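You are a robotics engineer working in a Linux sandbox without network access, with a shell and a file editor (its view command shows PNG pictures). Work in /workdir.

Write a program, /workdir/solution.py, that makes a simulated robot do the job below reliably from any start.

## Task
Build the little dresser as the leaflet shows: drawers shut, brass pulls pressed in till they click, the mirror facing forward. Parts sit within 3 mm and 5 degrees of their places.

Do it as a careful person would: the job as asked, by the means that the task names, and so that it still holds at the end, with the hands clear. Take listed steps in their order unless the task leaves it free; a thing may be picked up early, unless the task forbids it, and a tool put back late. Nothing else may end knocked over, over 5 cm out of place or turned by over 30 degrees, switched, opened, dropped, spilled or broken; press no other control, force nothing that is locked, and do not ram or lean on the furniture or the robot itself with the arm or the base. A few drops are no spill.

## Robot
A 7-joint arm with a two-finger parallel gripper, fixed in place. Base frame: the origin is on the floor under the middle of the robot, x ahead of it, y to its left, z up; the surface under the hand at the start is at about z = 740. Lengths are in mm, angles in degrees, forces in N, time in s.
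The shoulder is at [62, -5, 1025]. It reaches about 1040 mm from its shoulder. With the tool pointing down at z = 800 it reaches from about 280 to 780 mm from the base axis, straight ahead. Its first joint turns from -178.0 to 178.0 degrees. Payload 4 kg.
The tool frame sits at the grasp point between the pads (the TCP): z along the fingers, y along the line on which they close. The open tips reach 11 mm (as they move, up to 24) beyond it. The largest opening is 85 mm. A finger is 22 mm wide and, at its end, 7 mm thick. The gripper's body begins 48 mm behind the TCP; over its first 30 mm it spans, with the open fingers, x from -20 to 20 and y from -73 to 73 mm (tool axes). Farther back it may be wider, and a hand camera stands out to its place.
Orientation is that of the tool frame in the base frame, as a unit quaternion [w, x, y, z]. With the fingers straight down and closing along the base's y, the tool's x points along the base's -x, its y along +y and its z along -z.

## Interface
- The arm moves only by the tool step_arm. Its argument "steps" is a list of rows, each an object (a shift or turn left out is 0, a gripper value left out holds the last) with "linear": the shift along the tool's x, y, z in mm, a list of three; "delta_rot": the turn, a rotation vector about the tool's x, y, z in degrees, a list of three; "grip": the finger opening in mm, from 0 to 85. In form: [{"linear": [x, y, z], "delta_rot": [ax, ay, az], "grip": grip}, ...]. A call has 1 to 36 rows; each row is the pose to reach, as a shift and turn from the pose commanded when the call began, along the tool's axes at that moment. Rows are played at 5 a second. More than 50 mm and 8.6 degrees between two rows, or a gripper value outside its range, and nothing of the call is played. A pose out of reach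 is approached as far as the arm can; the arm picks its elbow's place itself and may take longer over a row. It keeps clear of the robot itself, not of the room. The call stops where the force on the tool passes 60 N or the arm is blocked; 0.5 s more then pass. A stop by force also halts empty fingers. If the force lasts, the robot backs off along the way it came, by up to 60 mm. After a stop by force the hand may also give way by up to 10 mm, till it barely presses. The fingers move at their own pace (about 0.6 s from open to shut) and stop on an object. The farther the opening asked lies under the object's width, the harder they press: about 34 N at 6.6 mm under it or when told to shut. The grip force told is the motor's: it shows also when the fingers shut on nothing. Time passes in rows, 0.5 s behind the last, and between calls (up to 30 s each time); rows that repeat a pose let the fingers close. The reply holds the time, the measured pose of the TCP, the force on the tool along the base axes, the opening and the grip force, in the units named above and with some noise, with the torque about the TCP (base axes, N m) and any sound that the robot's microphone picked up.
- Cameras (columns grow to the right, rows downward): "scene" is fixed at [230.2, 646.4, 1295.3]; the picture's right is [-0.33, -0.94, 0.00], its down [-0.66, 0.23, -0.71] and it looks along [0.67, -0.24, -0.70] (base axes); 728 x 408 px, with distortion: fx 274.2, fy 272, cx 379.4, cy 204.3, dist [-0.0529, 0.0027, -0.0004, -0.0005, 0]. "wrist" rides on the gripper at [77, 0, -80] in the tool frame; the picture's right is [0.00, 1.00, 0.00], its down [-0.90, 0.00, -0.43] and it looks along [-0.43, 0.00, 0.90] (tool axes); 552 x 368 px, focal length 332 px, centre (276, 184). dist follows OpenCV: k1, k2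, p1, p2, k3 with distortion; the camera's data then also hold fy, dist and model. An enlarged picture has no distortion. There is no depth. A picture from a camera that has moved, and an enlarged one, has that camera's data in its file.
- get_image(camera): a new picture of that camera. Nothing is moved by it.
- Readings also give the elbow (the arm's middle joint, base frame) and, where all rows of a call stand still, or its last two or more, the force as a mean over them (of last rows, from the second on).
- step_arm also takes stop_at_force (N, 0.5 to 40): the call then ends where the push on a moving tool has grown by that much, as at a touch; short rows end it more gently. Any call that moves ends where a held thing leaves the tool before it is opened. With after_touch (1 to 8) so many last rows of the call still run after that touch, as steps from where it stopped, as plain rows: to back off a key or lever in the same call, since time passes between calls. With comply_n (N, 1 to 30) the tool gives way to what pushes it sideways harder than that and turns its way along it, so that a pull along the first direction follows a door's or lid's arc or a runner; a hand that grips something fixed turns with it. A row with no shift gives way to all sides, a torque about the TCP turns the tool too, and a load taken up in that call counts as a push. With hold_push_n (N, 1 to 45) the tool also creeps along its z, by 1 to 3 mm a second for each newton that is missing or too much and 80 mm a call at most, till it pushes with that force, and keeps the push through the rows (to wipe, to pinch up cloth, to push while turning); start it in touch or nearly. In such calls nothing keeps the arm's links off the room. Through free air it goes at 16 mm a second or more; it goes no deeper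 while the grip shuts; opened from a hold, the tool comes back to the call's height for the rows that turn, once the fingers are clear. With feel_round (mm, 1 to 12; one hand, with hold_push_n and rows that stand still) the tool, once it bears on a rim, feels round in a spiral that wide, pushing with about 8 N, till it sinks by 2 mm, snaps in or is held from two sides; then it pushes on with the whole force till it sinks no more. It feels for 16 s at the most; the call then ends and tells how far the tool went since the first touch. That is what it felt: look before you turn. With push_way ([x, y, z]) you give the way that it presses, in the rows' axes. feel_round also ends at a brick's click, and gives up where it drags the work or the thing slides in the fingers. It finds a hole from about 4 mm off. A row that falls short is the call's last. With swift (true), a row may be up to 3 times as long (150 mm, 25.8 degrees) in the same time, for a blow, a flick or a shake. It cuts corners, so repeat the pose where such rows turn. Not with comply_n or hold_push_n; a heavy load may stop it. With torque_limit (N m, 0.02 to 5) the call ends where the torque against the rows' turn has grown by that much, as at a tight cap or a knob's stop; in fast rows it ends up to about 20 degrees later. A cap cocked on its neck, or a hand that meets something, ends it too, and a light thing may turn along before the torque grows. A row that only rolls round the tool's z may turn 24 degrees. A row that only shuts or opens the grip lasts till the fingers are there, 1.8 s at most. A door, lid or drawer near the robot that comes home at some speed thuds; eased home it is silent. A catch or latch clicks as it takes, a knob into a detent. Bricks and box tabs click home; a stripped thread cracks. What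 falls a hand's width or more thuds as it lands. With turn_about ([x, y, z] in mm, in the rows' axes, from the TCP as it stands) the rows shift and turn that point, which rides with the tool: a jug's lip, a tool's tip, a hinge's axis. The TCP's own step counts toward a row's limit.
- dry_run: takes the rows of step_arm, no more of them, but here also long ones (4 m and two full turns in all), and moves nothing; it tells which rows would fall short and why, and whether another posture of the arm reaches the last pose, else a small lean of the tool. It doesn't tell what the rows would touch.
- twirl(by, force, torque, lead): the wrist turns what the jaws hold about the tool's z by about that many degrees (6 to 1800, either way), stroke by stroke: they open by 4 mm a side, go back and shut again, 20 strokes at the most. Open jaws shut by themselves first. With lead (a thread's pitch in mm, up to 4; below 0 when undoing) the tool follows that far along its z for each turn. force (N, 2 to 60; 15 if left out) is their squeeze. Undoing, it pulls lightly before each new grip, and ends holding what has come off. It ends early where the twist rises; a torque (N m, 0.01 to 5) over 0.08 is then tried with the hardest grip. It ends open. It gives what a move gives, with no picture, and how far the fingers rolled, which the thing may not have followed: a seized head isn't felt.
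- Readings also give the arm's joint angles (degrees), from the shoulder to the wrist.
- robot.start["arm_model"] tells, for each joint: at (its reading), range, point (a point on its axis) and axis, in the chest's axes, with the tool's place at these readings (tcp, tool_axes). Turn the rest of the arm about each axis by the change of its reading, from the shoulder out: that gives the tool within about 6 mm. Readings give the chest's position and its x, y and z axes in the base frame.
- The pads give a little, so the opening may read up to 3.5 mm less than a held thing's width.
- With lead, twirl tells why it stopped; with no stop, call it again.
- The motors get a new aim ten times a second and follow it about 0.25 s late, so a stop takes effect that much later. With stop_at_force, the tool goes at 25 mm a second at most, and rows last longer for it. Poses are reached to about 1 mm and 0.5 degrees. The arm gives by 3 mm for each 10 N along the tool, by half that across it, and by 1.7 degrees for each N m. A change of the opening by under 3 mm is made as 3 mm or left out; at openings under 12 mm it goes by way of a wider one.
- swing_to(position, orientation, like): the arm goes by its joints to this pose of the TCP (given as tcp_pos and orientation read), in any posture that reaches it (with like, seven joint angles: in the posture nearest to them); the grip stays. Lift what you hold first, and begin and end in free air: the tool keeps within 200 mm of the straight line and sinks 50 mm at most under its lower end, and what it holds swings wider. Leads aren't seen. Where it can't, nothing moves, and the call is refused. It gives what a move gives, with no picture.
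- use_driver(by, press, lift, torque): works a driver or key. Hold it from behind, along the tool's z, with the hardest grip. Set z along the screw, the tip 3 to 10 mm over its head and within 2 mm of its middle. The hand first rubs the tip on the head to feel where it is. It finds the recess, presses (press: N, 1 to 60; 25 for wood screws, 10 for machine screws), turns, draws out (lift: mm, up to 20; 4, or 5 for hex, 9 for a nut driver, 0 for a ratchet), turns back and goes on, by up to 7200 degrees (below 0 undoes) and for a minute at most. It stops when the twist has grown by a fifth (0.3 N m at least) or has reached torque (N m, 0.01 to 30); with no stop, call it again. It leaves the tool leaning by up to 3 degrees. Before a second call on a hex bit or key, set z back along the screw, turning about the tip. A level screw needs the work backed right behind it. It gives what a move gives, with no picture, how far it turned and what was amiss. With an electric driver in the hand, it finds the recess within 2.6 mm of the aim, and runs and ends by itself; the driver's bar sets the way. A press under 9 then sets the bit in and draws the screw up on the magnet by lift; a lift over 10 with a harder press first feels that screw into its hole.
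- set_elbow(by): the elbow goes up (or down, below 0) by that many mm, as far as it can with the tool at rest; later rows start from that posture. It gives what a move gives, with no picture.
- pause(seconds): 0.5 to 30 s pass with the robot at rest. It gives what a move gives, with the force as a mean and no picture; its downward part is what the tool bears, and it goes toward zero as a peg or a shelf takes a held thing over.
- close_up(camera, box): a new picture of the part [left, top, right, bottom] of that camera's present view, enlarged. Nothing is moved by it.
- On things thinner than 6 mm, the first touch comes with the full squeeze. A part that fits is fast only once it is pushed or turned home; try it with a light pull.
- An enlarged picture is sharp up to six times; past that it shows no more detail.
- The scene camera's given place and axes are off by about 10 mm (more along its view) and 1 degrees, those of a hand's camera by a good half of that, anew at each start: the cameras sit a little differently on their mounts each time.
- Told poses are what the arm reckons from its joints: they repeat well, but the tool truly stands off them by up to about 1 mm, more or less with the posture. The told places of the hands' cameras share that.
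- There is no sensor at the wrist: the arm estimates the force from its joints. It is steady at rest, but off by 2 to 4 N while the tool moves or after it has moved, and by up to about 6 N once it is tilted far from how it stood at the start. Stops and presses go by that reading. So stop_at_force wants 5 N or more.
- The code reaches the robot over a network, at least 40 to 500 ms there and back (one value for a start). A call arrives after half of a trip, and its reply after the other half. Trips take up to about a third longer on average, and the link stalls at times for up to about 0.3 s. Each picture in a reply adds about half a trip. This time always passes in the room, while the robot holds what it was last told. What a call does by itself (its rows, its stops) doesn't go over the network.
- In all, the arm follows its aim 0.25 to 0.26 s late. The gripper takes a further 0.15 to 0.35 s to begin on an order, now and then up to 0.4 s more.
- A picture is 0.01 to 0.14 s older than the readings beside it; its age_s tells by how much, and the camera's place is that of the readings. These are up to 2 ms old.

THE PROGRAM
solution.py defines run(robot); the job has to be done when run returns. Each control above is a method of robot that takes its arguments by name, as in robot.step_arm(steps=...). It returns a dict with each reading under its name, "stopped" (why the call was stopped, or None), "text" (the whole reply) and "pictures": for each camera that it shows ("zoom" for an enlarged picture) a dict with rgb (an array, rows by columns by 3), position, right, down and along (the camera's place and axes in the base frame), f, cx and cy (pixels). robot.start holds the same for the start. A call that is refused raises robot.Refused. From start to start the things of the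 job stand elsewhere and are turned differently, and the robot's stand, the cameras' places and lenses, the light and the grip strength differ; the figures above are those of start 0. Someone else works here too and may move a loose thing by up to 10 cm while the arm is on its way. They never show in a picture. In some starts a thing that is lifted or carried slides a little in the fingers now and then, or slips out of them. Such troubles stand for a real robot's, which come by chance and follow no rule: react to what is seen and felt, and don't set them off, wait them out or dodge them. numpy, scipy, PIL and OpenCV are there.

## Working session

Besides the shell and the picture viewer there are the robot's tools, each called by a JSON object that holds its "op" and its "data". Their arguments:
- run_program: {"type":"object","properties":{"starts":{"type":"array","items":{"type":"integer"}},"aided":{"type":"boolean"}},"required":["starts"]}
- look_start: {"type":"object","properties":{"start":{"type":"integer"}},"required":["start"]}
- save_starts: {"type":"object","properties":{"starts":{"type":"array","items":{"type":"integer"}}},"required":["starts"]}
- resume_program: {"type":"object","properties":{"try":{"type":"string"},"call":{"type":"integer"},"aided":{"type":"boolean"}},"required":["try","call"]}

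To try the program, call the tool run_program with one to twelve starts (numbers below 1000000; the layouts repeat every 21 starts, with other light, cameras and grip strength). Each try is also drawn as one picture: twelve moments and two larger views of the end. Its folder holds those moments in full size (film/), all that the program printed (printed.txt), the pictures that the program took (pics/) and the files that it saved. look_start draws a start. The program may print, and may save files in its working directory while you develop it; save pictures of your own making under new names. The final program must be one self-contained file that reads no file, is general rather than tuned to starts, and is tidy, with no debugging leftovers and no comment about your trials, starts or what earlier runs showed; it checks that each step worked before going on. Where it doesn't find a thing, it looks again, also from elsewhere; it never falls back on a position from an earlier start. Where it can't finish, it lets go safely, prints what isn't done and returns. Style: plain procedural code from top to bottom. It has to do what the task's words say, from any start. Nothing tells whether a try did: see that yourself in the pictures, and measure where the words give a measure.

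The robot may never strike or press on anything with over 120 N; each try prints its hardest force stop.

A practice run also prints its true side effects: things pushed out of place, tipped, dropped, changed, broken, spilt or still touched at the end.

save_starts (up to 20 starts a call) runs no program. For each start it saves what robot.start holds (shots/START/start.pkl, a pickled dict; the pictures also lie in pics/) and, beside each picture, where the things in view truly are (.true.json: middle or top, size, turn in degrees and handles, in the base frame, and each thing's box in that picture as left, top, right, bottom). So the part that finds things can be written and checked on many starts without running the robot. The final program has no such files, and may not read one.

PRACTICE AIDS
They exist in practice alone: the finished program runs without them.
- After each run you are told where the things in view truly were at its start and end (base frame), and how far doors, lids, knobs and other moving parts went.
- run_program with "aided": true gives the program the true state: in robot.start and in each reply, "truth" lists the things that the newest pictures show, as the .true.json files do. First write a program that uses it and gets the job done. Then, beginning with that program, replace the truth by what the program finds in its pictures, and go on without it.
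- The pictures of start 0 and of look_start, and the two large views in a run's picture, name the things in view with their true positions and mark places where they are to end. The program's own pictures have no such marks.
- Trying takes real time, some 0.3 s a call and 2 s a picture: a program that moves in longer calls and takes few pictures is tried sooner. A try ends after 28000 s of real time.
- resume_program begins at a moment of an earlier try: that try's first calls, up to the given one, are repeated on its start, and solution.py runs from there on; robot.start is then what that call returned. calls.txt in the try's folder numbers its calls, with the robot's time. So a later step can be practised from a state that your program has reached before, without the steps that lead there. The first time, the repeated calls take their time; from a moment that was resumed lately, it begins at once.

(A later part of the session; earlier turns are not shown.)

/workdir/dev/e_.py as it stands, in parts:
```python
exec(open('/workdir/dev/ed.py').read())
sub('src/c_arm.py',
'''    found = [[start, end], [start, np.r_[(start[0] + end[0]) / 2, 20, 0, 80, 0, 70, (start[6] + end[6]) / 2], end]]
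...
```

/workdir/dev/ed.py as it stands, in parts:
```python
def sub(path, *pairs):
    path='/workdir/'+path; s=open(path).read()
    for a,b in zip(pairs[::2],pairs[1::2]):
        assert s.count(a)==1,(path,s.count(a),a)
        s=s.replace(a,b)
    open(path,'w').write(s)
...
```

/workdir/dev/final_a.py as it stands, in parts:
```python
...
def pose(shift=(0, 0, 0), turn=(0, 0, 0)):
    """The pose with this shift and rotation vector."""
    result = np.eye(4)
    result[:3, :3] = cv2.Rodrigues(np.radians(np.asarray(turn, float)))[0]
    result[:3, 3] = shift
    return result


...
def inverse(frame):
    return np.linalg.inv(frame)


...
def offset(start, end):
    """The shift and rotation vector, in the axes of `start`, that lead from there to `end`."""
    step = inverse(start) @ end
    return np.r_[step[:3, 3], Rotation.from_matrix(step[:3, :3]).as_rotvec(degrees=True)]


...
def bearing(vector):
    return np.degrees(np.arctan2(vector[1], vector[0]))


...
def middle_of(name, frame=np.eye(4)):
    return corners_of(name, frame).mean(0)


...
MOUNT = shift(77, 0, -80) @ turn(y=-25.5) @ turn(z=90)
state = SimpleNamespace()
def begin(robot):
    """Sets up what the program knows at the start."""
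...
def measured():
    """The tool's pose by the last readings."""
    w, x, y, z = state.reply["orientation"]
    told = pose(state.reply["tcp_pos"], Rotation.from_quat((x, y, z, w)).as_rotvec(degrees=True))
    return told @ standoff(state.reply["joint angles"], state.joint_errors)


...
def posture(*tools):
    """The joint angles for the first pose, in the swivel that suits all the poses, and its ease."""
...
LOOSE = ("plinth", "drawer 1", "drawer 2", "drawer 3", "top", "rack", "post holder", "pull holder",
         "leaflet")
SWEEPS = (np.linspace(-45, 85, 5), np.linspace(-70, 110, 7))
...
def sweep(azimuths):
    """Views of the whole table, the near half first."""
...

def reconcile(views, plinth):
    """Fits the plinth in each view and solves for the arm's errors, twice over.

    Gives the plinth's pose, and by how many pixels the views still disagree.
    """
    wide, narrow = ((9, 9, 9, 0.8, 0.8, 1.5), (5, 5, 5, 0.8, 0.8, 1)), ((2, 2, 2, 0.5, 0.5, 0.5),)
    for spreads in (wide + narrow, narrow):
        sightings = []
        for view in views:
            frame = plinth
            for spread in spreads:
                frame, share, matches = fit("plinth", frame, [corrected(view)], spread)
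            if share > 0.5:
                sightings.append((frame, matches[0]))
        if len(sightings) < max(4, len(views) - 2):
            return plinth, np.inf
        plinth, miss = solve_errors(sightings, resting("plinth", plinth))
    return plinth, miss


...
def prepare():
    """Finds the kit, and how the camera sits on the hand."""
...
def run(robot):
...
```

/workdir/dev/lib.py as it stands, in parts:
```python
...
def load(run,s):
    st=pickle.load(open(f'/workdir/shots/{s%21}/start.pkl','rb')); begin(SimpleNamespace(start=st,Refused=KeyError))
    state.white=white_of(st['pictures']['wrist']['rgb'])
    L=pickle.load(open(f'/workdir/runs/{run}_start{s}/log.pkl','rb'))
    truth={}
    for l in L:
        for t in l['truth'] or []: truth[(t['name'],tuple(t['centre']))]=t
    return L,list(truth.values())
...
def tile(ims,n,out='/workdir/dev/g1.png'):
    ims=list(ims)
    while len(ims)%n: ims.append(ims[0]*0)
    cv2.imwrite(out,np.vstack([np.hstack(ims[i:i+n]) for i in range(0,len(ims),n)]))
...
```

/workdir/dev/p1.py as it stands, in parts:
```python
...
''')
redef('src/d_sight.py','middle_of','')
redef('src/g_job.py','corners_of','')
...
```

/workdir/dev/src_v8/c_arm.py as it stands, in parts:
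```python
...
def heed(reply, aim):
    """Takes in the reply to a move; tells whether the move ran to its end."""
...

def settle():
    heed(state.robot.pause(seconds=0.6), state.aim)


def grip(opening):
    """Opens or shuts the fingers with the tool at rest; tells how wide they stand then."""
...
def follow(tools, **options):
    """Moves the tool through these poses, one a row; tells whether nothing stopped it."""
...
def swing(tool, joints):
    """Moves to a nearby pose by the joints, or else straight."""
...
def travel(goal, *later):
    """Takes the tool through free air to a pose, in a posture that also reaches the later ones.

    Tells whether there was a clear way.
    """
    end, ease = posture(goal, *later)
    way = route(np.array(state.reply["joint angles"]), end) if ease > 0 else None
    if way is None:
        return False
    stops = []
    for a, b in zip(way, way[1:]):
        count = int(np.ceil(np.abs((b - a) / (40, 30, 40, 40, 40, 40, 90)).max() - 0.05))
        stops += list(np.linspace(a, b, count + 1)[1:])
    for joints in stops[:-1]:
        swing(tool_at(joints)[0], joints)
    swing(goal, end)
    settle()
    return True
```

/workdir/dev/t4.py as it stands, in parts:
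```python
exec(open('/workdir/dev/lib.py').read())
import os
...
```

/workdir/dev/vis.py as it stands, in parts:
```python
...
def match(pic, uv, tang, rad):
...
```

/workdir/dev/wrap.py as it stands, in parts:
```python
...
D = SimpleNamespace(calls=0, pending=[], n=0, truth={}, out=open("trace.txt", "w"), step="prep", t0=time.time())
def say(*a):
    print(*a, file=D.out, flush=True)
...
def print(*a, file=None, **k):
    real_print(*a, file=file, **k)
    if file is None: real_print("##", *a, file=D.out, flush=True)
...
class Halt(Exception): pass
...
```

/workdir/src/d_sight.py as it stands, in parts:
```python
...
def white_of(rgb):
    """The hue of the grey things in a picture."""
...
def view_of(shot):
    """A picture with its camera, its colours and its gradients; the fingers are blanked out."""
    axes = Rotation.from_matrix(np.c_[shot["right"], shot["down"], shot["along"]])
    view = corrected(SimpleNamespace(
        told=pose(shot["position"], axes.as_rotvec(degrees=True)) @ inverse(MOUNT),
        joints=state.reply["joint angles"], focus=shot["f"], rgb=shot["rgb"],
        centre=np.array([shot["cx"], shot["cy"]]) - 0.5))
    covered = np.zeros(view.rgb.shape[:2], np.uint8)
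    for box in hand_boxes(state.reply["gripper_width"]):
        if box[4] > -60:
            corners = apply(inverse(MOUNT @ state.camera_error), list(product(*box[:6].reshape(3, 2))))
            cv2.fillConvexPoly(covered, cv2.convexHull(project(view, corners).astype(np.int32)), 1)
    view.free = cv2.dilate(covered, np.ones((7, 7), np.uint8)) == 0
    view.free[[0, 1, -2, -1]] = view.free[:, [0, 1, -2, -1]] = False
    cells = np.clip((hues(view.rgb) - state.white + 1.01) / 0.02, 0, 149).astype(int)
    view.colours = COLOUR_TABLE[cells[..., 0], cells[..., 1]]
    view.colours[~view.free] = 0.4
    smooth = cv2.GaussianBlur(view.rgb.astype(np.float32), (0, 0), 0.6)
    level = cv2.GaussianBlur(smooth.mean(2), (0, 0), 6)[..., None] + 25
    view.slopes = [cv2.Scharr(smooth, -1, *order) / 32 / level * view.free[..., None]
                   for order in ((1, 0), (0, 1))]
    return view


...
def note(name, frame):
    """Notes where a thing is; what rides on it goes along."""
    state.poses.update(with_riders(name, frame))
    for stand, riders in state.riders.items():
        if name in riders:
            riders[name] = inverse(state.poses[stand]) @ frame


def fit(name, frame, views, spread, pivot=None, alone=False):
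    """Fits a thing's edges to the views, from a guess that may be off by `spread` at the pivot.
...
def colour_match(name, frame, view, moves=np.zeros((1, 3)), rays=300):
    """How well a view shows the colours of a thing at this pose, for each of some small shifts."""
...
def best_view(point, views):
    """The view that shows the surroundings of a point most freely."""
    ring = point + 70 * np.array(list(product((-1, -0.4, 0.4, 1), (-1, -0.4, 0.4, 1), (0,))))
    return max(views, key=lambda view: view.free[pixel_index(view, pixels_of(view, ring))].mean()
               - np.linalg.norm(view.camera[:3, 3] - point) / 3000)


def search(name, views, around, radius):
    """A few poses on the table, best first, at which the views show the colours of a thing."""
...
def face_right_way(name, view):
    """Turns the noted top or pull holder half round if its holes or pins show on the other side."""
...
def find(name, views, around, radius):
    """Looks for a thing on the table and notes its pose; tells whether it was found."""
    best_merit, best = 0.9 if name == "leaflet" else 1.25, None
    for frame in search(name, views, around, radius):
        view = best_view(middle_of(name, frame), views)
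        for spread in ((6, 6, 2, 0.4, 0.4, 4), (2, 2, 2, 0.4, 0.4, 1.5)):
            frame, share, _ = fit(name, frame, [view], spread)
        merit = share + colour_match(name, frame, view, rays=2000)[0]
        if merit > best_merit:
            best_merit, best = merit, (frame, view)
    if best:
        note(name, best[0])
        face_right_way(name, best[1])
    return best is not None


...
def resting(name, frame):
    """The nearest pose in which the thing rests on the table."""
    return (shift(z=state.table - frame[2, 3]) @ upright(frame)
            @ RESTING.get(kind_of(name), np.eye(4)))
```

```bash
cd /workdir; export OMP_NUM_THREADS=1; cat > dev/replay.py <<'EOF'
exec(open('/workdir/dev/lib.py').read())
import json
from PIL import Image
def plain_view(f):
    j=json.load(open(f[:-4]+'.json')); j['rgb']=np.array(Image.open(f).convert('RGB'))
    axes=Rotation.from_matrix(np.c_[j["right"], j["down"], j["along"]])
    tool=pose(j["position"], axes.as_rotvec(degrees=True)) @ inverse(MOUNT)
    state.reply=dict(state.reply); state.reply['joint angles']=posture(tool)[0]; state.reply['gripper_width']=85.2
    return view_of(j)
def replay(run):
    global views_from
    s=int(run.split('start')[1]); st=pickle.load(open(f'/workdir/shots/{s%21}/start.pkl','rb'))
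    fs=sorted(glob.glob(f'runs/{run}/pics/*_wrist.png'))
    st['pictures']['wrist']['rgb']=np.array(Image.open(fs[0]).convert('RGB'))
    begin(SimpleNamespace(start=st,Refused=KeyError))
    cams=[np.array(json.load(open(f[:-4]+'.json'))['position']) for f in fs[1:45]]
    def views_from(tools,most=99):
        out=[]
        for t in tools:
            d=[np.linalg.norm((t@MOUNT)[:3,3]-c) for c in cams]
            if min(d)<25: out.append(plain_view(fs[1+int(np.argmin(d))]))
        return out[:most]
    return st
EOF
cat > /tmp/s153.py <<'EOF'
exec(open('/workdir/dev/replay.py').read())
replay('037_start153')
real_find=find
def find(name,views,a,r):
    ok=real_find(name,views,a,r); print(name,len(views),ok, *((middle_of(name,state.poses[name]).round(1),round(bearing(state.poses[name][:3,0]),1)) if ok else ()),flush=True); return ok
real_rec=reconcile
def reconcile(v,p):
    r=real_rec(v,p); print('reconcile',len(v),r[1],r[0][:3,3],offset(np.eye(4),state.camera_error),state.joint_errors); return r
prepare()
for n,f in state.poses.items(): print(n,middle_of(n,f).round(1),round(bearing(f[:3,0]),1))
print(state.pad_middle)
EOF
time python3 /tmp/s153.py; cut -c1-220 runs/037_start153/calls.txt | sed -n 113,160p | tr '\n' ';'
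```

```text
plinth 10 True [550.5  81.4 751.7] 172.0
drawer 1 10 True [ 454.  -428.3  761.6] -162.8
drawer 2 10 True [ 513.3 -226.7  760.2] -89.9
drawer 3 10 True [ 364.2 -109.1  760.2] -90.4
top 10 True [346.5 305.2 748.1] 79.2
rack 10 True [582.5 338.  734.6] -109.6
post holder 10 True [ 615.9 -289.7  745.9] 91.5
pull holder 10 True [ 626.6 -102.   743.7] -94.3
leaflet 10 True [793.  -86.1 867.5] -90.0
reconcile 11 0.38019013909626453 [550.87  83.15 761.77] [ -0.58  -2.66 -16.74  -0.28  -0.08  -0.27] [ 0.   -0.02  0.08  0.04 -0.01 -0.01  0.  ]
plinth [550.9  83.2 752. ] 172.1
drawer 1 [ 446.7 -424.7  759.9] -162.7
drawer 2 [ 513.1 -233.   759.8] -89.7
drawer 3 [ 358.4 -106.3  760. ] -90.2
top [347.4 306.7 757.9] 79.3
rack [583.6 340.5 749.6] -109.5
right side [554.5 252.7 820.1] -109.5
left side [573.6 306.4 820.1] -109.5
back [594.3 370.7 809.1] -19.5
mirror [615.7 431.  795.6] -19.5
post holder [ 621.1 -294.7  748. ] 91.4
post 1 [ 621.8 -319.7  793. ] 91.4
post 2 [ 620.5 -269.7  793. ] 91.4
pull holder [ 621.9 -100.8  746. ] -94.2
pull 1 [624.8 -60.9 755. ] -94.2
pull 2 [ 621.9 -100.8  755. ] -94.2
pull 3 [ 619.  -140.7  755. ] -94.2
leaflet [811.1 -77.8 862.7] -88.3
0.24064925870002796
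113 219.3 s step_arm;114 222.9 s swing_to;115 226.3 s swing_to;116 227.5 s pause;117 227.5 s get_image;118 228.1 s close_up;119 229.9 s step_arm;120 233.1 s step_arm;121 236.1 s step_arm;122 237.9 s step_arm;123 239.1 s step_arm;124 242.0 s swing_to;125 243.2 s pause;126 243.3 s get_image;127 246.9 s swing_to;128 248.1 s pause;129 248.2 s get_image;130 250.6 s step_arm;131 254.0 s swing_to;132 257.3 s swing_to;133 258.5 s pause;134 258.6 s get_image;135 259.1 s close_up;136 260.9 s step_arm;137 264.1 s step_arm;138 267.3 s step_arm;139 269.1 s step_arm;140 271.9 s step_arm;141 275.8 s swing_to;142 277.0 s pause;143 277.1 s get_image;144 278.7 s close_up;145 280.4 s step_arm;146 281.6 s step_arm;147 281.7 s get_image;148 283.3 s close_up;149 284.8 s step_arm;150 286.0 s step_arm;151 286.2 s get_image;152 287.9 s close_up;153 289.4 s step_arm;154 289.5 s get_image;155 291.1 s close_up;156 291.4 s get_image;157 297.2 s swing_to;158 302.0 s swing_to;159 306.8 s swing_to;160 308.0 s pause;
real	1m50.679s
user	1m43.844s
sys	0m0.327s
```

```bash
cd /workdir; export OMP_NUM_THREADS=1; cat > /tmp/s153.py <<'EOF'
exec(open('/workdir/dev/replay.py').read())
replay('037_start153')
fs=sorted(glob.glob('runs/037_start153/pics/*_wrist.png'))
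ims=[]
state.white=white_of(state.robot.start["pictures"]["wrist"]["rgb"])
for f in fs[22:50]:
    v=plain_view(f); print(f[-13:-10], v.told[:3,3].round(1), v.told[:3,2].round(2), round(bearing(v.told[:3,0]),1))
for n in ('140_wrist','141_zoom','150_wrist','159_wrist','170_wrist','174_wrist'):
    ims.append(cv2.resize(cv2.imread(f'runs/037_start153/pics/{n}.png'),(552,368)))
tile(ims,3)
EOF
python3 /tmp/s153.py
```

```text
089 [ 233.9 -479.1 1107.8] [ 0.27 -0.73 -0.63] -70.0
095 [576.9  58.8 973.7] [-0.33  0.28 -0.9 ] 139.3
099 [547.  101.5 996.6] [-0.    0.01 -1.  ] 99.2
102 [473.4  83.6 944.2] [ 0.25  0.35 -0.9 ] 54.2
107 [524.7  16.2 947.9] [ 0.64  0.11 -0.76] 9.5
113 [ 629.2  165.6 1041.5] [ 0.01  0.   -1.  ] 9.3
116 [554.6  -8.7 996.1] [ 0.01 -0.   -1.  ] -35.3
120 [595.5 171.9 950.2] [ 0.08 -0.5  -0.86] -80.4
123 [538.2  61.  985.5] [-0.1  -0.16 -0.98] -120.3
127 [527.8  28.6 860.5] [ 0.06 -0.08 -1.  ] -50.8
130 [588.  127.8 851.3] [ 0.1   0.01 -0.99] 9.2
134 [501.8 122.9 860.7] [ 0.03  0.09 -1.  ] 69.4
140 [557.5 248.3 960.6] [-0.08  0.03 -1.  ] -19.4
150 [ 545.2   83.3 1095.6] [ 0.34  0.05 -0.94] 9.5
154 [ 573.7  211.5 1071.2] [-0.   -0.04 -1.  ] 79.8
159 [561.7 247.7 960.9] [-0. -0. -1.] -19.1
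170 [459.6  82.7 939.6] [-0. -0. -1.] -97.6
174 [459.6  83.6 941.8] [-0.   -0.01 -1.  ] -97.7
178 [460.3  82.4 941.6] [ 0. -0. -1.] -98.0
181 [459.9  83.3 941.3] [ 0. -0. -1.] -97.9
184 [459.9  83.3 941.3] [ 0. -0. -1.] -98.0
190 [543.5 253.1 936.3] [-0.01 -0.   -1.  ] 160.3
194 [541.6 254.2 915.9] [-0.01  0.01 -1.  ] 160.8
198 [541.  253.4 916.2] [-0.01 -0.   -1.  ] 160.8
203 [541.3 253.9 916.1] [-0.01  0.01 -1.  ] 160.3
207 [541.1 254.2 916.2] [-0.01 -0.   -1.  ] 160.3
210 [541.8 253.7 966.2] [-0.01 -0.   -1.  ] 160.3
213 [541.7 254.  936.5] [-0.01 -0.   -1.  ] 160.3
```

View /workdir/dev/g1.png

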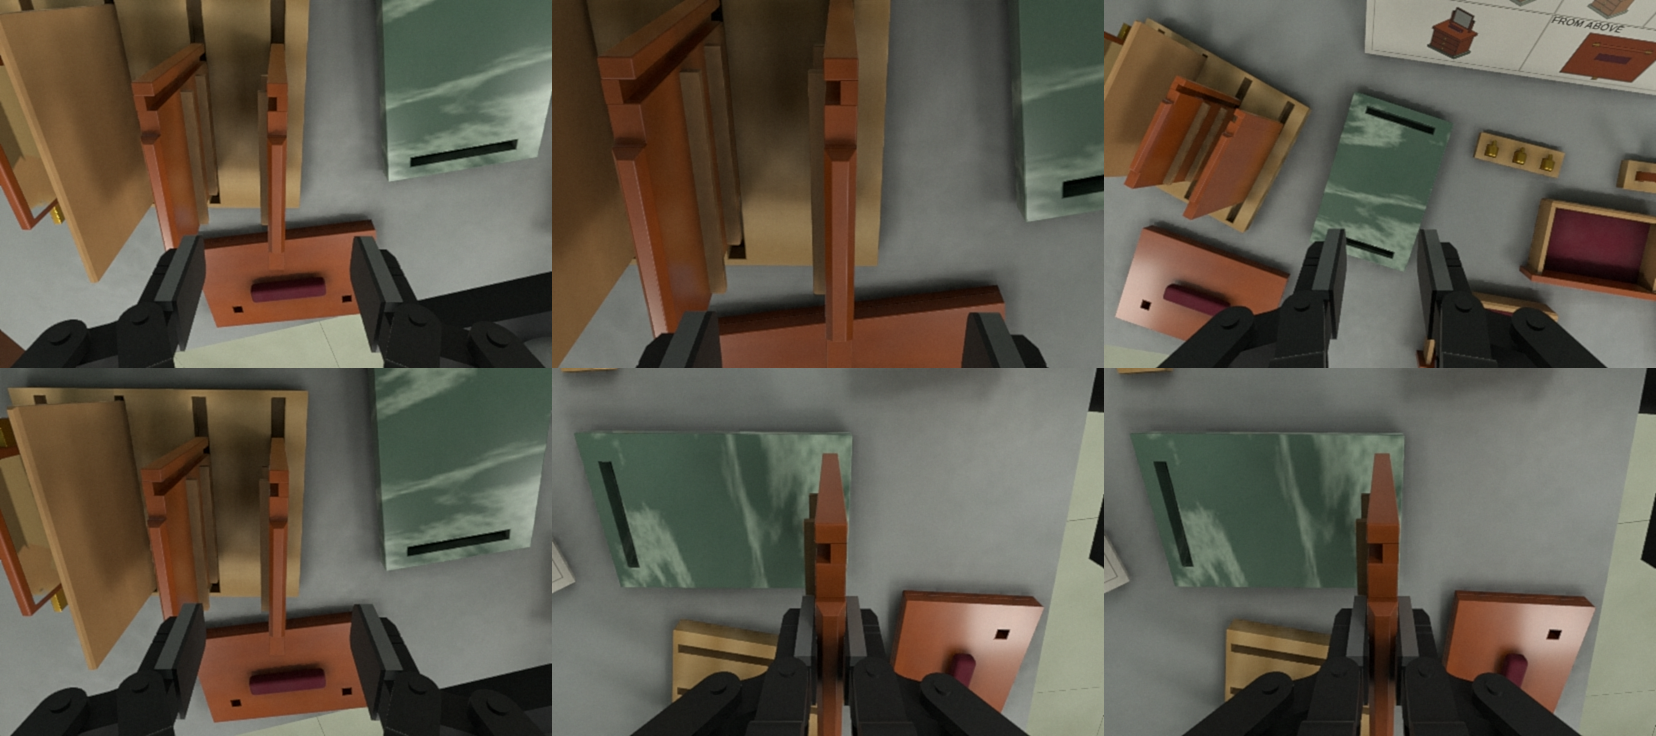

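```bash
cd /workdir; export OMP_NUM_THREADS=1; cat > /tmp/f153.py <<'EOF'
exec(open('/workdir/dev/replay.py').read())
run=sys.argv[1]
replay(run)
state.white=white_of(state.robot.start["pictures"]["wrist"]["rgb"])
views=sweep(SWEEPS[0])
for name in LOOSE[:-1]:
    cands=search(name,views,state.shoulder,900)
    res=[]
    for zs in ((2,2),(8,3),(10,5)):
        ms=[]
        for seed in range(3):
            best=(0,None)
            for frame in cands[:2]:
                view=best_view(middle_of(name,frame),views)
                for spread in ((6,6,zs[0],.4,.4,4),(2,2,zs[1],.4,.4,1.5)):
                    frame,share,_=fit(name,frame,[view],spread)
                m=share+colour_match(name,frame,view,rays=2000)[0]
                if m>best[0]: best=(m,frame)
            ms.append(best[0])
        res.append(np.round(ms,2))
    note(name,best[1]); print(name,*res,middle_of(name,best[1]).round(),flush=True)
EOF
(timeout 200 python3 /tmp/f153.py 037_start153 > /tmp/o1 2>&1 &) ; timeout 200 python3 /tmp/f153.py 037_start150; sleep 5; cat /tmp/o1
```

```text
plinth [1.79 1.81 1.8 ] [1.79 1.81 1.8 ] [1.81 1.82 1.82] [251. 348. 748.]
drawer 1 [1.76 1.75 1.76] [1.71 1.71 1.71] [1.72 1.72 1.71] [613.  56. 754.]
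drawer 2 [1.62 1.63 1.63] [1.68 1.68 1.68] [1.68 1.68 1.68] [487. 287. 753.]
drawer 3 [1.62 1.62 1.6 ] [1.67 1.68 1.67] [1.65 1.7  1.71] [353. 165. 756.]
top [1.79 1.79 1.79] [1.78 1.8  1.76] [1.79 1.79 1.78] [ 71. 498. 752.]
rack [1.68 1.65 1.7 ] [1.67 1.67 1.66] [1.67 1.66 1.66] [205. 708. 742.]
post holder [1.7  1.71 1.69] [1.7  1.7  1.74] [1.71 1.73 1.72] [629. 356. 739.]
pull holder [1.86 1.85 1.85] [1.84 1.85 1.83] [1.82 1.82 1.84] [525. 455. 739.]
plinth [1.57 1.58 1.3 ] [1.39 1.4  1.39] [1.39 1.4  1.39] [549.  82. 735.]
drawer 1 [1.34 1.33 1.34] [1.49 1.49 1.5 ] [1.5  1.52 1.52] [ 511. -234.  743.]
drawer 2 [1.69 1.68 1.46] [1.72 1.72 1.72] [1.71 1.71 1.71] [ 452. -429.  744.]
drawer 3 [1.33 1.29 1.23] [1.44 1.44 1.44] [1.44 1.44 1.45] [ 356. -107.  742.]
top [1.41 1.4  1.41] [1.66 1.67 1.63] [1.64 1.65 1.64] [347. 305. 740.]
rack [1.45 1.43 1.45] [1.42 1.42 1.43] [1.45 1.43 1.42] [583. 338. 734.]
post holder [1.47 1.43 1.46] [1.59 1.55 1.58] [1.55 1.62 1.57] [ 619. -296.  733.]
pull holder [1.8  1.79 1.78] [1.8  1.78 1.77] [1.79 1.75 1.76] [ 629. -102.  732.]
```

```bash
cd /workdir; cat > /tmp/e4.py <<'EOF'
exec(open('dev/ed.py').read())
sub('src/d_sight.py','((6, 6, 2, 0.4, 0.4, 4), (2, 2, 2, 0.4, 0.4, 1.5))','((6, 6, 8, 0.4, 0.4, 4), (2, 2, 3, 0.4, 0.4, 1.5))',
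'''        face_right_way(name, best[1])
''','''        face_right_way(name, best[1])
        note(name, resting(name, state.poses[name]))
''')
EOF
python3 /tmp/e4.py; cat > dev/x9.py <<'EOF'
real_advance = advance
def advance(name):
    if D.calls > 100: raise Halt()
    return real_advance(name)
real_creep = creep
def creep(goal, force, pace=2.0):
    r = real_creep(goal, force, pace); say("     left", offset(measured(), goal).round(1), "|", state.reply["text"][:0], np.round(state.reply["joint angles"]).astype(int)); return r
real_set_down = set_down
def set_down(name, rest):
    try: real_set_down(name, rest)
    except Trouble: raise Halt()
EOF
python3 dev/mk.py extra=dev/x9.py stop="left side" noov
```

```text
2811 lines
```

{"op": "run_program", "data": {"starts": [153], "aided": true}}

```text
start 153: the program ran to its end; ended at 216 s after 104 calls; force stops 0; side effects: none; picture: runs/039_start153/film.png
truly, at the start (base frame, mm): dresser plinth middle [551.0, 84.0, 751.0], turned 172.0 degrees; left dresser side middle [574.0, 307.0, 821.0], turned -109.0 degrees; right dresser side middle [555.0, 253.0, 821.0], turned -109.0 degrees; back panel middle [595.0, 375.0, 810.0], turned -19.0 degrees; little drawer middle [360.0, -106.0, 760.0], turned -90.0 degrees; little drawer middle [514.0, -232.0, 760.0], turned -90.0 degrees; little drawer middle [448.0, -424.0, 760.0], turned -163.0 degrees; dresser top middle [348.0, 307.0, 758.0], turned 79.0 degrees; mirror post middle [622.0, -269.0, 793.0], turned -88.0 degrees; mirror post middle [624.0, -319.0, 793.0], turned -88.0 degrees; framed mirror middle [615.0, 432.0, 796.0], turned -19.0 degrees; brass pull middle [626.0, -60.0, 755.0], turned -94.0 degrees; brass pull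 middle [623.0, -100.0, 755.0], turned -94.0 degrees; brass pull middle [620.0, -140.0, 755.0], turned -94.0 degrees; post holder middle [623.0, -294.0, 748.0], turned -88.0 degrees; knob holder middle [623.0, -100.0, 746.0], turned -94.0 degrees
truly, at the end (base frame, mm): dresser plinth middle [551.0, 84.0, 751.0], turned 172.0 degrees; left dresser side middle [574.0, 307.0, 821.0], turned -109.0 degrees; right dresser side middle [555.0, 253.0, 821.0], turned -109.0 degrees; back panel middle [595.0, 375.0, 810.0], turned -19.0 degrees; little drawer middle [360.0, -106.0, 760.0], turned -90.0 degrees; little drawer middle [514.0, -232.0, 760.0], turned -90.0 degrees; little drawer middle [448.0, -424.0, 760.0], turned -163.0 degrees; dresser top middle [348.0, 307.0, 758.0], turned 79.0 degrees; mirror post middle [622.0, -269.0, 793.0], turned -88.0 degrees; mirror post middle [624.0, -319.0, 793.0], turned -88.0 degrees; framed mirror middle [615.0, 432.0, 796.0], turned -19.0 degrees; brass pull middle [626.0, -60.0, 755.0], turned -94.0 degrees; brass pull middle [623.0, -100.0, 755.0], turned -94.0 degrees; brass pull middle [620.0, -140.0, 755.0], turned -94.0 degrees; panel rack middle [583.0, 341.0, 750.0], turned -109.0 degrees
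At the right side: the fingers were stopped on their way to the right side.
At the right side: the fingers were stopped on their way to the right side.
calls 104 real 339 s
```

```bash
cd /workdir; cp dev/final_a.py solution.py; cut -c1-190 runs/039_start153/trace.txt | head -100
```

```text
!#20 views_from swing_to at [104.1, 506.7, 1110.2] F [-2 -4  0] w 85.2  
!#21 views_from pause at [104.2, 506.8, 1109.9] F [-2 -4  0] w 85.2  
!#23 views_from swing_to at [369.5, 403.8, 1110.4] F [-4 -1  1] w 85.2  
!#24 views_from pause at [369.5, 404.1, 1110.2] F [-4 -1  1] w 85.2  
-- reconcile 11 views miss 0.36 e -0.2 0.1 0.2 0.2 7s
 v72 drawer 1 refine 0.76/150 2.7 -5.4 -0.2 -0.0 0.0 0.3 e 0.4 0.4 -0.2 0.4
 v72 drawer 2 refine 0.83/110 -1.3 2.6 -0.2 -0.0 0.0 0.3 e 0.3 -0.5 -0.2 0.5
 v72 drawer 3 refine 0.79/140 -0.2 2.0 -0.1 -0.0 0.0 0.4 e 0.1 -1.3 -0.1 -0.1
 v72 top refine 0.89/126 2.1 0.5 -0.2 -0.0 -0.0 0.3 e -0.2 0.7 -0.2 0.5
 v72 rack refine 0.68/451 -3.4 -1.1 -0.6 0.0 -0.0 0.1 e -0.5 0.0 -0.6 -0.4
 v72 post holder refine 0.74/79 1.8 -2.6 -0.0 0.0 0.0 0.3 
 v72 pull holder refine 0.94/70 -1.7 -6.3 -0.0 0.0 0.0 0.3 e 0.5 -0.8 -0.0 -0.1
 v72 leaflet refine 0.50/276 -1.1 3.6 -0.6 0.0 0.1 -3.4 
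camera [ -0.99  -2.8  -16.    -0.29  -0.02  -0.3 ] [ 0.   -0.03 -0.02  0.02 -0.01 -0.    0.  ] pad -0.03
== right side from call 72, real 263 s
-- plan #72 right side -1 w10 tool [  0.   4. 128. 125. 125.  -5.]  1s
 #73 take g60 at [501.7, 123.9, 863.0] F [-2 -1 -1] w 60.0  
 v77 rack refine 0.61/850 0.0 -0.4 -0.4 -0.0 -0.0 0.0 e -0.5 -0.4 -0.4 -0.4
 v77 rack refine 0.69/161 -0.1 -0.4 -0.2 -0.1 0.0 -0.0 e -0.6 -0.4 -0.2 -0.4
 v78 right side _stock 0.85/561 -0.1 -0.1 0.1 -0.1 0.1 0.1 e -0.5 -1.2 -0.7 -0.3
 #79 take g26 at [559.6, 247.8, 961.8] F [-2  0  1] w 25.9  
 #80 take [ 1.  -0.3 52.1] at [556.1, 248.9, 910.1] F [-2  1  1] w 25.9  
     left [-1.6 -0.5  2.7 -0.  -0.1  0.1] |  [ 25  42   1  70  -4  72 -42]
 #81 take [  0.   0. -55.] at [560.6, 247.1, 965.1] F [-2 -2  0] w 25.9  
## At the right side: the fingers were stopped on their way to the right side.
-- recover #81 lost [] held None
 #82 withdraw g30.0 at [560.5, 247.2, 965.0] F [-2 -2  0] w 30.0  
 v88 plinth refine 0.91/314 0.1 0.2 -0.4 0.0 0.0 -0.0 e 0.3 0.2 0.6 0.2
-- plan #88 right side -4 w10 tool [  0.  14. 128. 125. 125.  -5.]  1s
 #89 take g60 at [574.1, 212.8, 1072.5] F [-2 -2  0] w 60.0  
 v93 rack refine 0.65/911 0.0 -0.1 -0.3 -0.0 -0.1 0.0 e -0.6 -0.5 -0.3 -0.4
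 v93 rack refine 0.81/238 0.1 -0.3 -0.4 -0.1 0.0 0.1 e -0.6 -0.7 -0.4 -0.3
 v94 right side _stock 0.83/547 -0.0 -0.2 -0.1 -0.0 -0.0 -0.1 e -0.5 -1.5 -0.9 -0.3
 #95 take g26 at [569.1, 245.3, 962.8] F [-2  0  1] w 25.9  
 #96 take [ 1.2  0.3 53.5] at [565.1, 245.5, 908.9] F [-2 -1  0] w 25.9  
     left [-1.7 -0.7  1.7 -0.2 -0.1  0.3] |  [ 24  43   1  68  -4  72 -41]
 #97 take [  0.   0. -55.] at [569.3, 244.3, 963.8] F [-1 -1 -1] w 25.9  
## At the right side: the fingers were stopped on their way to the right side.
-- recover #97 lost [] held None
 #98 withdraw g30.0 at [569.3, 244.3, 963.7] F [-1 -1 -1] w 30.0  
 v104 plinth refine 0.91/313 0.1 -0.1 -0.5 -0.0 -0.0 -0.0 e 0.4 0.0 0.5 0.2
## calls 104 real 339 s
```

```bash
cd /workdir; export OMP_NUM_THREADS=1; cat > /tmp/lag.py <<'EOF'
exec(open('/workdir/dev/lib.py').read())
import re,json
for run in sorted(glob.glob('runs/031_*')+glob.glob('runs/036_*')+glob.glob('runs/039_*')):
    calls=[l.split()[3] for l in open(run+'/calls.txt')]
    at={}
    for l in open(run+'/trace.txt'):
        m=re.match(r'[ !]#(\d+) (\w+) g[\d.]+ at (\[[^\]]*\])',l)
        if m: at[int(m[1])]=np.array(json.loads(m[3]))
    ds=[]
    for f in sorted(glob.glob(run+'/v_*')):
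        n=int(f.split('/v_')[1][:4])
        if n+1 in at:
            k=n-1
            while calls[k] in('get_image','close_up'): k-=1
            if calls[k]!='pause': continue
            v=pickle.load(open(f,'rb')); s=v['shot']
            axes=Rotation.from_matrix(np.c_[s["right"], s["down"], s["along"]])
            t=pose(s["position"], axes.as_rotvec(degrees=True)) @ inverse(MOUNT)
            ds.append(at[n+1]-t[:3,3])
    ds=np.array(ds); print(run[5:],len(ds),'mean',ds.mean(0).round(1),'norms',np.sort(np.linalg.norm(ds,axis=1)).round(1)[-6:])
    if '039' in run: print(ds)
EOF
python3 /tmp/lag.py; cat runs/039_start153/calls.txt | sed -n 70,84p
```

```text
031_start126 28 mean [ 0.1 -0.2  0.1] norms [0.5 0.5 0.5 0.5 0.6 0.6]
031_start127 21 mean [-0.1 -0.3  0.1] norms [0.5 0.5 0.5 0.5 0.6 0.6]
031_start128 22 mean [0.4 0.3 0. ] norms [0.7 0.7 0.8 0.9 1.2 1.5]
031_start129 43 mean [-0.2 -0.5  0.1] norms [0.7 0.7 0.7 0.8 0.8 0.9]
031_start130 21 mean [-0.3  0.   0. ] norms [0.4 0.4 0.5 0.5 0.5 0.6]
031_start131 27 mean [-0.4  0.1  0. ] norms [0.6 0.6 0.8 0.8 0.8 1.3]
031_start132 21 mean [ 0.3 -0.2  0.5] norms [1.2 1.3 1.4 1.4 1.8 2. ]
031_start133 22 mean [0.  0.3 0.1] norms [0.5 0.5 0.5 0.6 0.7 1. ]
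031_start137 22 mean [-0.1 -0.4  0.1] norms [0.6 0.6 0.6 0.7 0.9 1.1]
031_start140 22 mean [0.3 0.5 0. ] norms [0.7 0.7 0.7 0.9 0.9 0.9]
031_start143 21 mean [ 0.3 -0.4  0. ] norms [0.6 0.6 0.6 0.7 0.9 1.4]
031_start145 21 mean [-0.2 -0.1  0. ] norms [0.4 0.5 0.5 0.5 0.6 0.7]
036_start105 8 mean [-0.1 -0.3 -0.1] norms [0.3 0.3 0.4 0.4 0.6 0.6]
036_start109 6 mean [-0.2 -0.1  0.1] norms [0.3 0.4 0.4 0.5 0.5 0.5]
036_start110 8 mean [-0.1  0.3  0. ] norms [0.4 0.4 0.4 0.4 0.6 0.6]
039_start153 4 mean [1.4 0.1 2.2] norms [2.3 2.9 2.9 3. ]
[[ 0.97  0.79  2.62]
 [ 1.9  -0.71  2.19]
 [ 0.73  1.02  1.9 ]
 [ 1.92 -0.56  2.11]]
70 142.2 s swing_to
71 143.4 s pause
72 143.5 s get_image
73 161.8 s step_arm
74 165.5 s swing_to
75 168.9 s swing_to
76 170.1 s pause
77 170.1 s get_image
78 170.8 s close_up
79 172.7 s step_arm
80 175.9 s step_arm
81 177.5 s step_arm
82 178.7 s step_arm
83 181.6 s swing_to
84 182.8 s pause
```

```bash
cd /workdir; grep -n "settle()" src/*.py; cat > /tmp/e5.py <<'EOF'
exec(open('dev/ed.py').read())
sub('src/c_arm.py','''def settle():
    heed(state.robot.pause(seconds=0.6), state.aim)


''','',
'''    swing(goal, end)
    settle()
''','''    swing(goal, end)
    # After a swing the arm may sag a little; rows that stand still bring it to its aim.
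    follow(2 * [state.aim])
''')
EOF
python3 /tmp/e5.py; cat > dev/x9.py <<'EOF'
real_advance = advance
def advance(name):
    if D.calls > 135: raise Halt()
    return real_advance(name)
real_creep = creep
def creep(goal, force, pace=2.0):
    r = real_creep(goal, force, pace); say("     left", offset(measured(), goal).round(1)); return r
EOF
python3 dev/mk.py extra=dev/x9.py stop="back" noov
```

```text
src/c_arm.py:206:def settle():
src/c_arm.py:328:    settle()
2804 lines
```

{"op": "run_program", "data": {"starts": [153,132], "aided": true}}

```text
start 153: the program ran to its end; ended at 381 s after 197 calls; force stops 0; side effects: none; picture: runs/040_start153/film.png
truly, at the start (base frame, mm): dresser plinth middle [551.0, 84.0, 751.0], turned 172.0 degrees; left dresser side middle [574.0, 307.0, 821.0], turned -109.0 degrees; right dresser side middle [555.0, 253.0, 821.0], turned -109.0 degrees; back panel middle [595.0, 375.0, 810.0], turned -19.0 degrees; little drawer middle [360.0, -106.0, 760.0], turned -90.0 degrees; little drawer middle [514.0, -232.0, 760.0], turned -90.0 degrees; little drawer middle [448.0, -424.0, 760.0], turned -163.0 degrees; dresser top middle [348.0, 307.0, 758.0], turned 79.0 degrees; mirror post middle [622.0, -269.0, 793.0], turned -88.0 degrees; mirror post middle [624.0, -319.0, 793.0], turned -88.0 degrees; framed mirror middle [615.0, 432.0, 796.0], turned -19.0 degrees; brass pull middle [626.0, -60.0, 755.0], turned -94.0 degrees; brass pull middle [623.0, -100.0, 755.0], turned -94.0 degrees; brass pull middle [620.0, -140.0, 755.0], turned -94.0 degrees; post holder middle [623.0, -294.0, 748.0], turned -88.0 degrees; knob holder middle [623.0, -100.0, 746.0], turned -94.0 degrees
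truly, at the end (base frame, mm): dresser plinth middle [551.0, 84.0, 751.0], turned 172.0 degrees; left dresser side middle [574.0, 307.0, 821.0], turned -109.0 degrees; right dresser side middle [551.0, 254.0, 821.0], turned -109.0 degrees; back panel middle [595.0, 375.0, 810.0], turned -19.0 degrees; little drawer middle [360.0, -106.0, 760.0], turned -90.0 degrees; little drawer middle [514.0, -232.0, 760.0], turned -90.0 degrees; little drawer middle [448.0, -424.0, 760.0], turned -163.0 degrees; dresser top middle [348.0, 307.0, 758.0], turned 79.0 degrees; mirror post middle [622.0, -269.0, 793.0], turned -88.0 degrees; mirror post middle [624.0, -319.0, 793.0], turned -88.0 degrees; framed mirror middle [615.0, 432.0, 796.0], turned -19.0 degrees; brass pull middle [626.0, -60.0, 755.0], turned -94.0 degrees; brass pull middle [623.0, -100.0, 755.0], turned -94.0 degrees; brass pull middle [620.0, -140.0, 755.0], turned -94.0 degrees; panel rack middle [583.0, 341.0, 750.0], turned -109.0 degrees
At the right side: the fingers were stopped on their way to the right side.
At the right side: the fingers were stopped on their way to the right side.
At the right side: the right side met something on its way in.
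At the right side: the right side could not be set down.
At the right side: the right side could not be set down.
calls 197 real 660 s

start 132: the program ran to its end; ended at 260 s after 121 calls; force stops 0; side effects: none; picture: runs/040_start132/film.png
truly, at the start (base frame, mm): dresser plinth middle [551.0, 84.0, 751.0], turned 172.0 degrees; left dresser side middle [573.0, 307.0, 821.0], turned -109.0 degrees; right dresser side middle [555.0, 254.0, 821.0], turned -109.0 degrees; back panel middle [595.0, 375.0, 810.0], turned -19.0 degrees; little drawer middle [360.0, -106.0, 760.0], turned -90.0 degrees; little drawer middle [514.0, -232.0, 760.0], turned -90.0 degrees; little drawer middle [448.0, -424.0, 760.0], turned -163.0 degrees; dresser top middle [348.0, 307.0, 758.0], turned 79.0 degrees; mirror post middle [622.0, -269.0, 793.0], turned -88.0 degrees; mirror post middle [624.0, -319.0, 793.0], turned -88.0 degrees; framed mirror middle [615.0, 432.0, 796.0], turned -19.0 degrees; brass pull middle [626.0, -60.0, 755.0], turned -94.0 degrees; brass pull middle [623.0, -100.0, 755.0], turned -94.0 degrees; brass pull middle [620.0, -140.0, 755.0], turned -94.0 degrees; knob holder middle [623.0, -100.0, 746.0], turned -94.0 degrees; post holder middle [623.0, -294.0, 748.0], turned -88.0 degrees
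truly, at the end (base frame, mm): dresser plinth middle [551.0, 84.0, 751.0], turned 172.0 degrees; left dresser side middle [637.0, 69.0, 822.0], turned 172.0 degrees; right dresser side middle [465.0, 92.0, 822.0], turned 172.0 degrees; back panel middle [595.0, 375.0, 810.0], turned -19.0 degrees; little drawer middle [360.0, -106.0, 760.0], turned -90.0 degrees; little drawer middle [514.0, -232.0, 760.0], turned -90.0 degrees; little drawer middle [448.0, -424.0, 760.0], turned -163.0 degrees; dresser top middle [348.0, 307.0, 758.0], turned 79.0 degrees; mirror post middle [622.0, -269.0, 793.0], turned -88.0 degrees; mirror post middle [624.0, -319.0, 793.0], turned -88.0 degrees; framed mirror middle [615.0, 432.0, 796.0], turned -19.0 degrees; brass pull middle [626.0, -60.0, 755.0], turned -94.0 degrees; brass pull middle [623.0, -100.0, 755.0], turned -94.0 degrees; brass pull middle [620.0, -140.0, 755.0], turned -94.0 degrees; dresser leaflet middle [826.0, -72.0, 873.0], turned -88.0 degrees; knob holder middle [623.0, -100.0, 746.0], turned -94.0 degrees
calls 121 real 445 s
```

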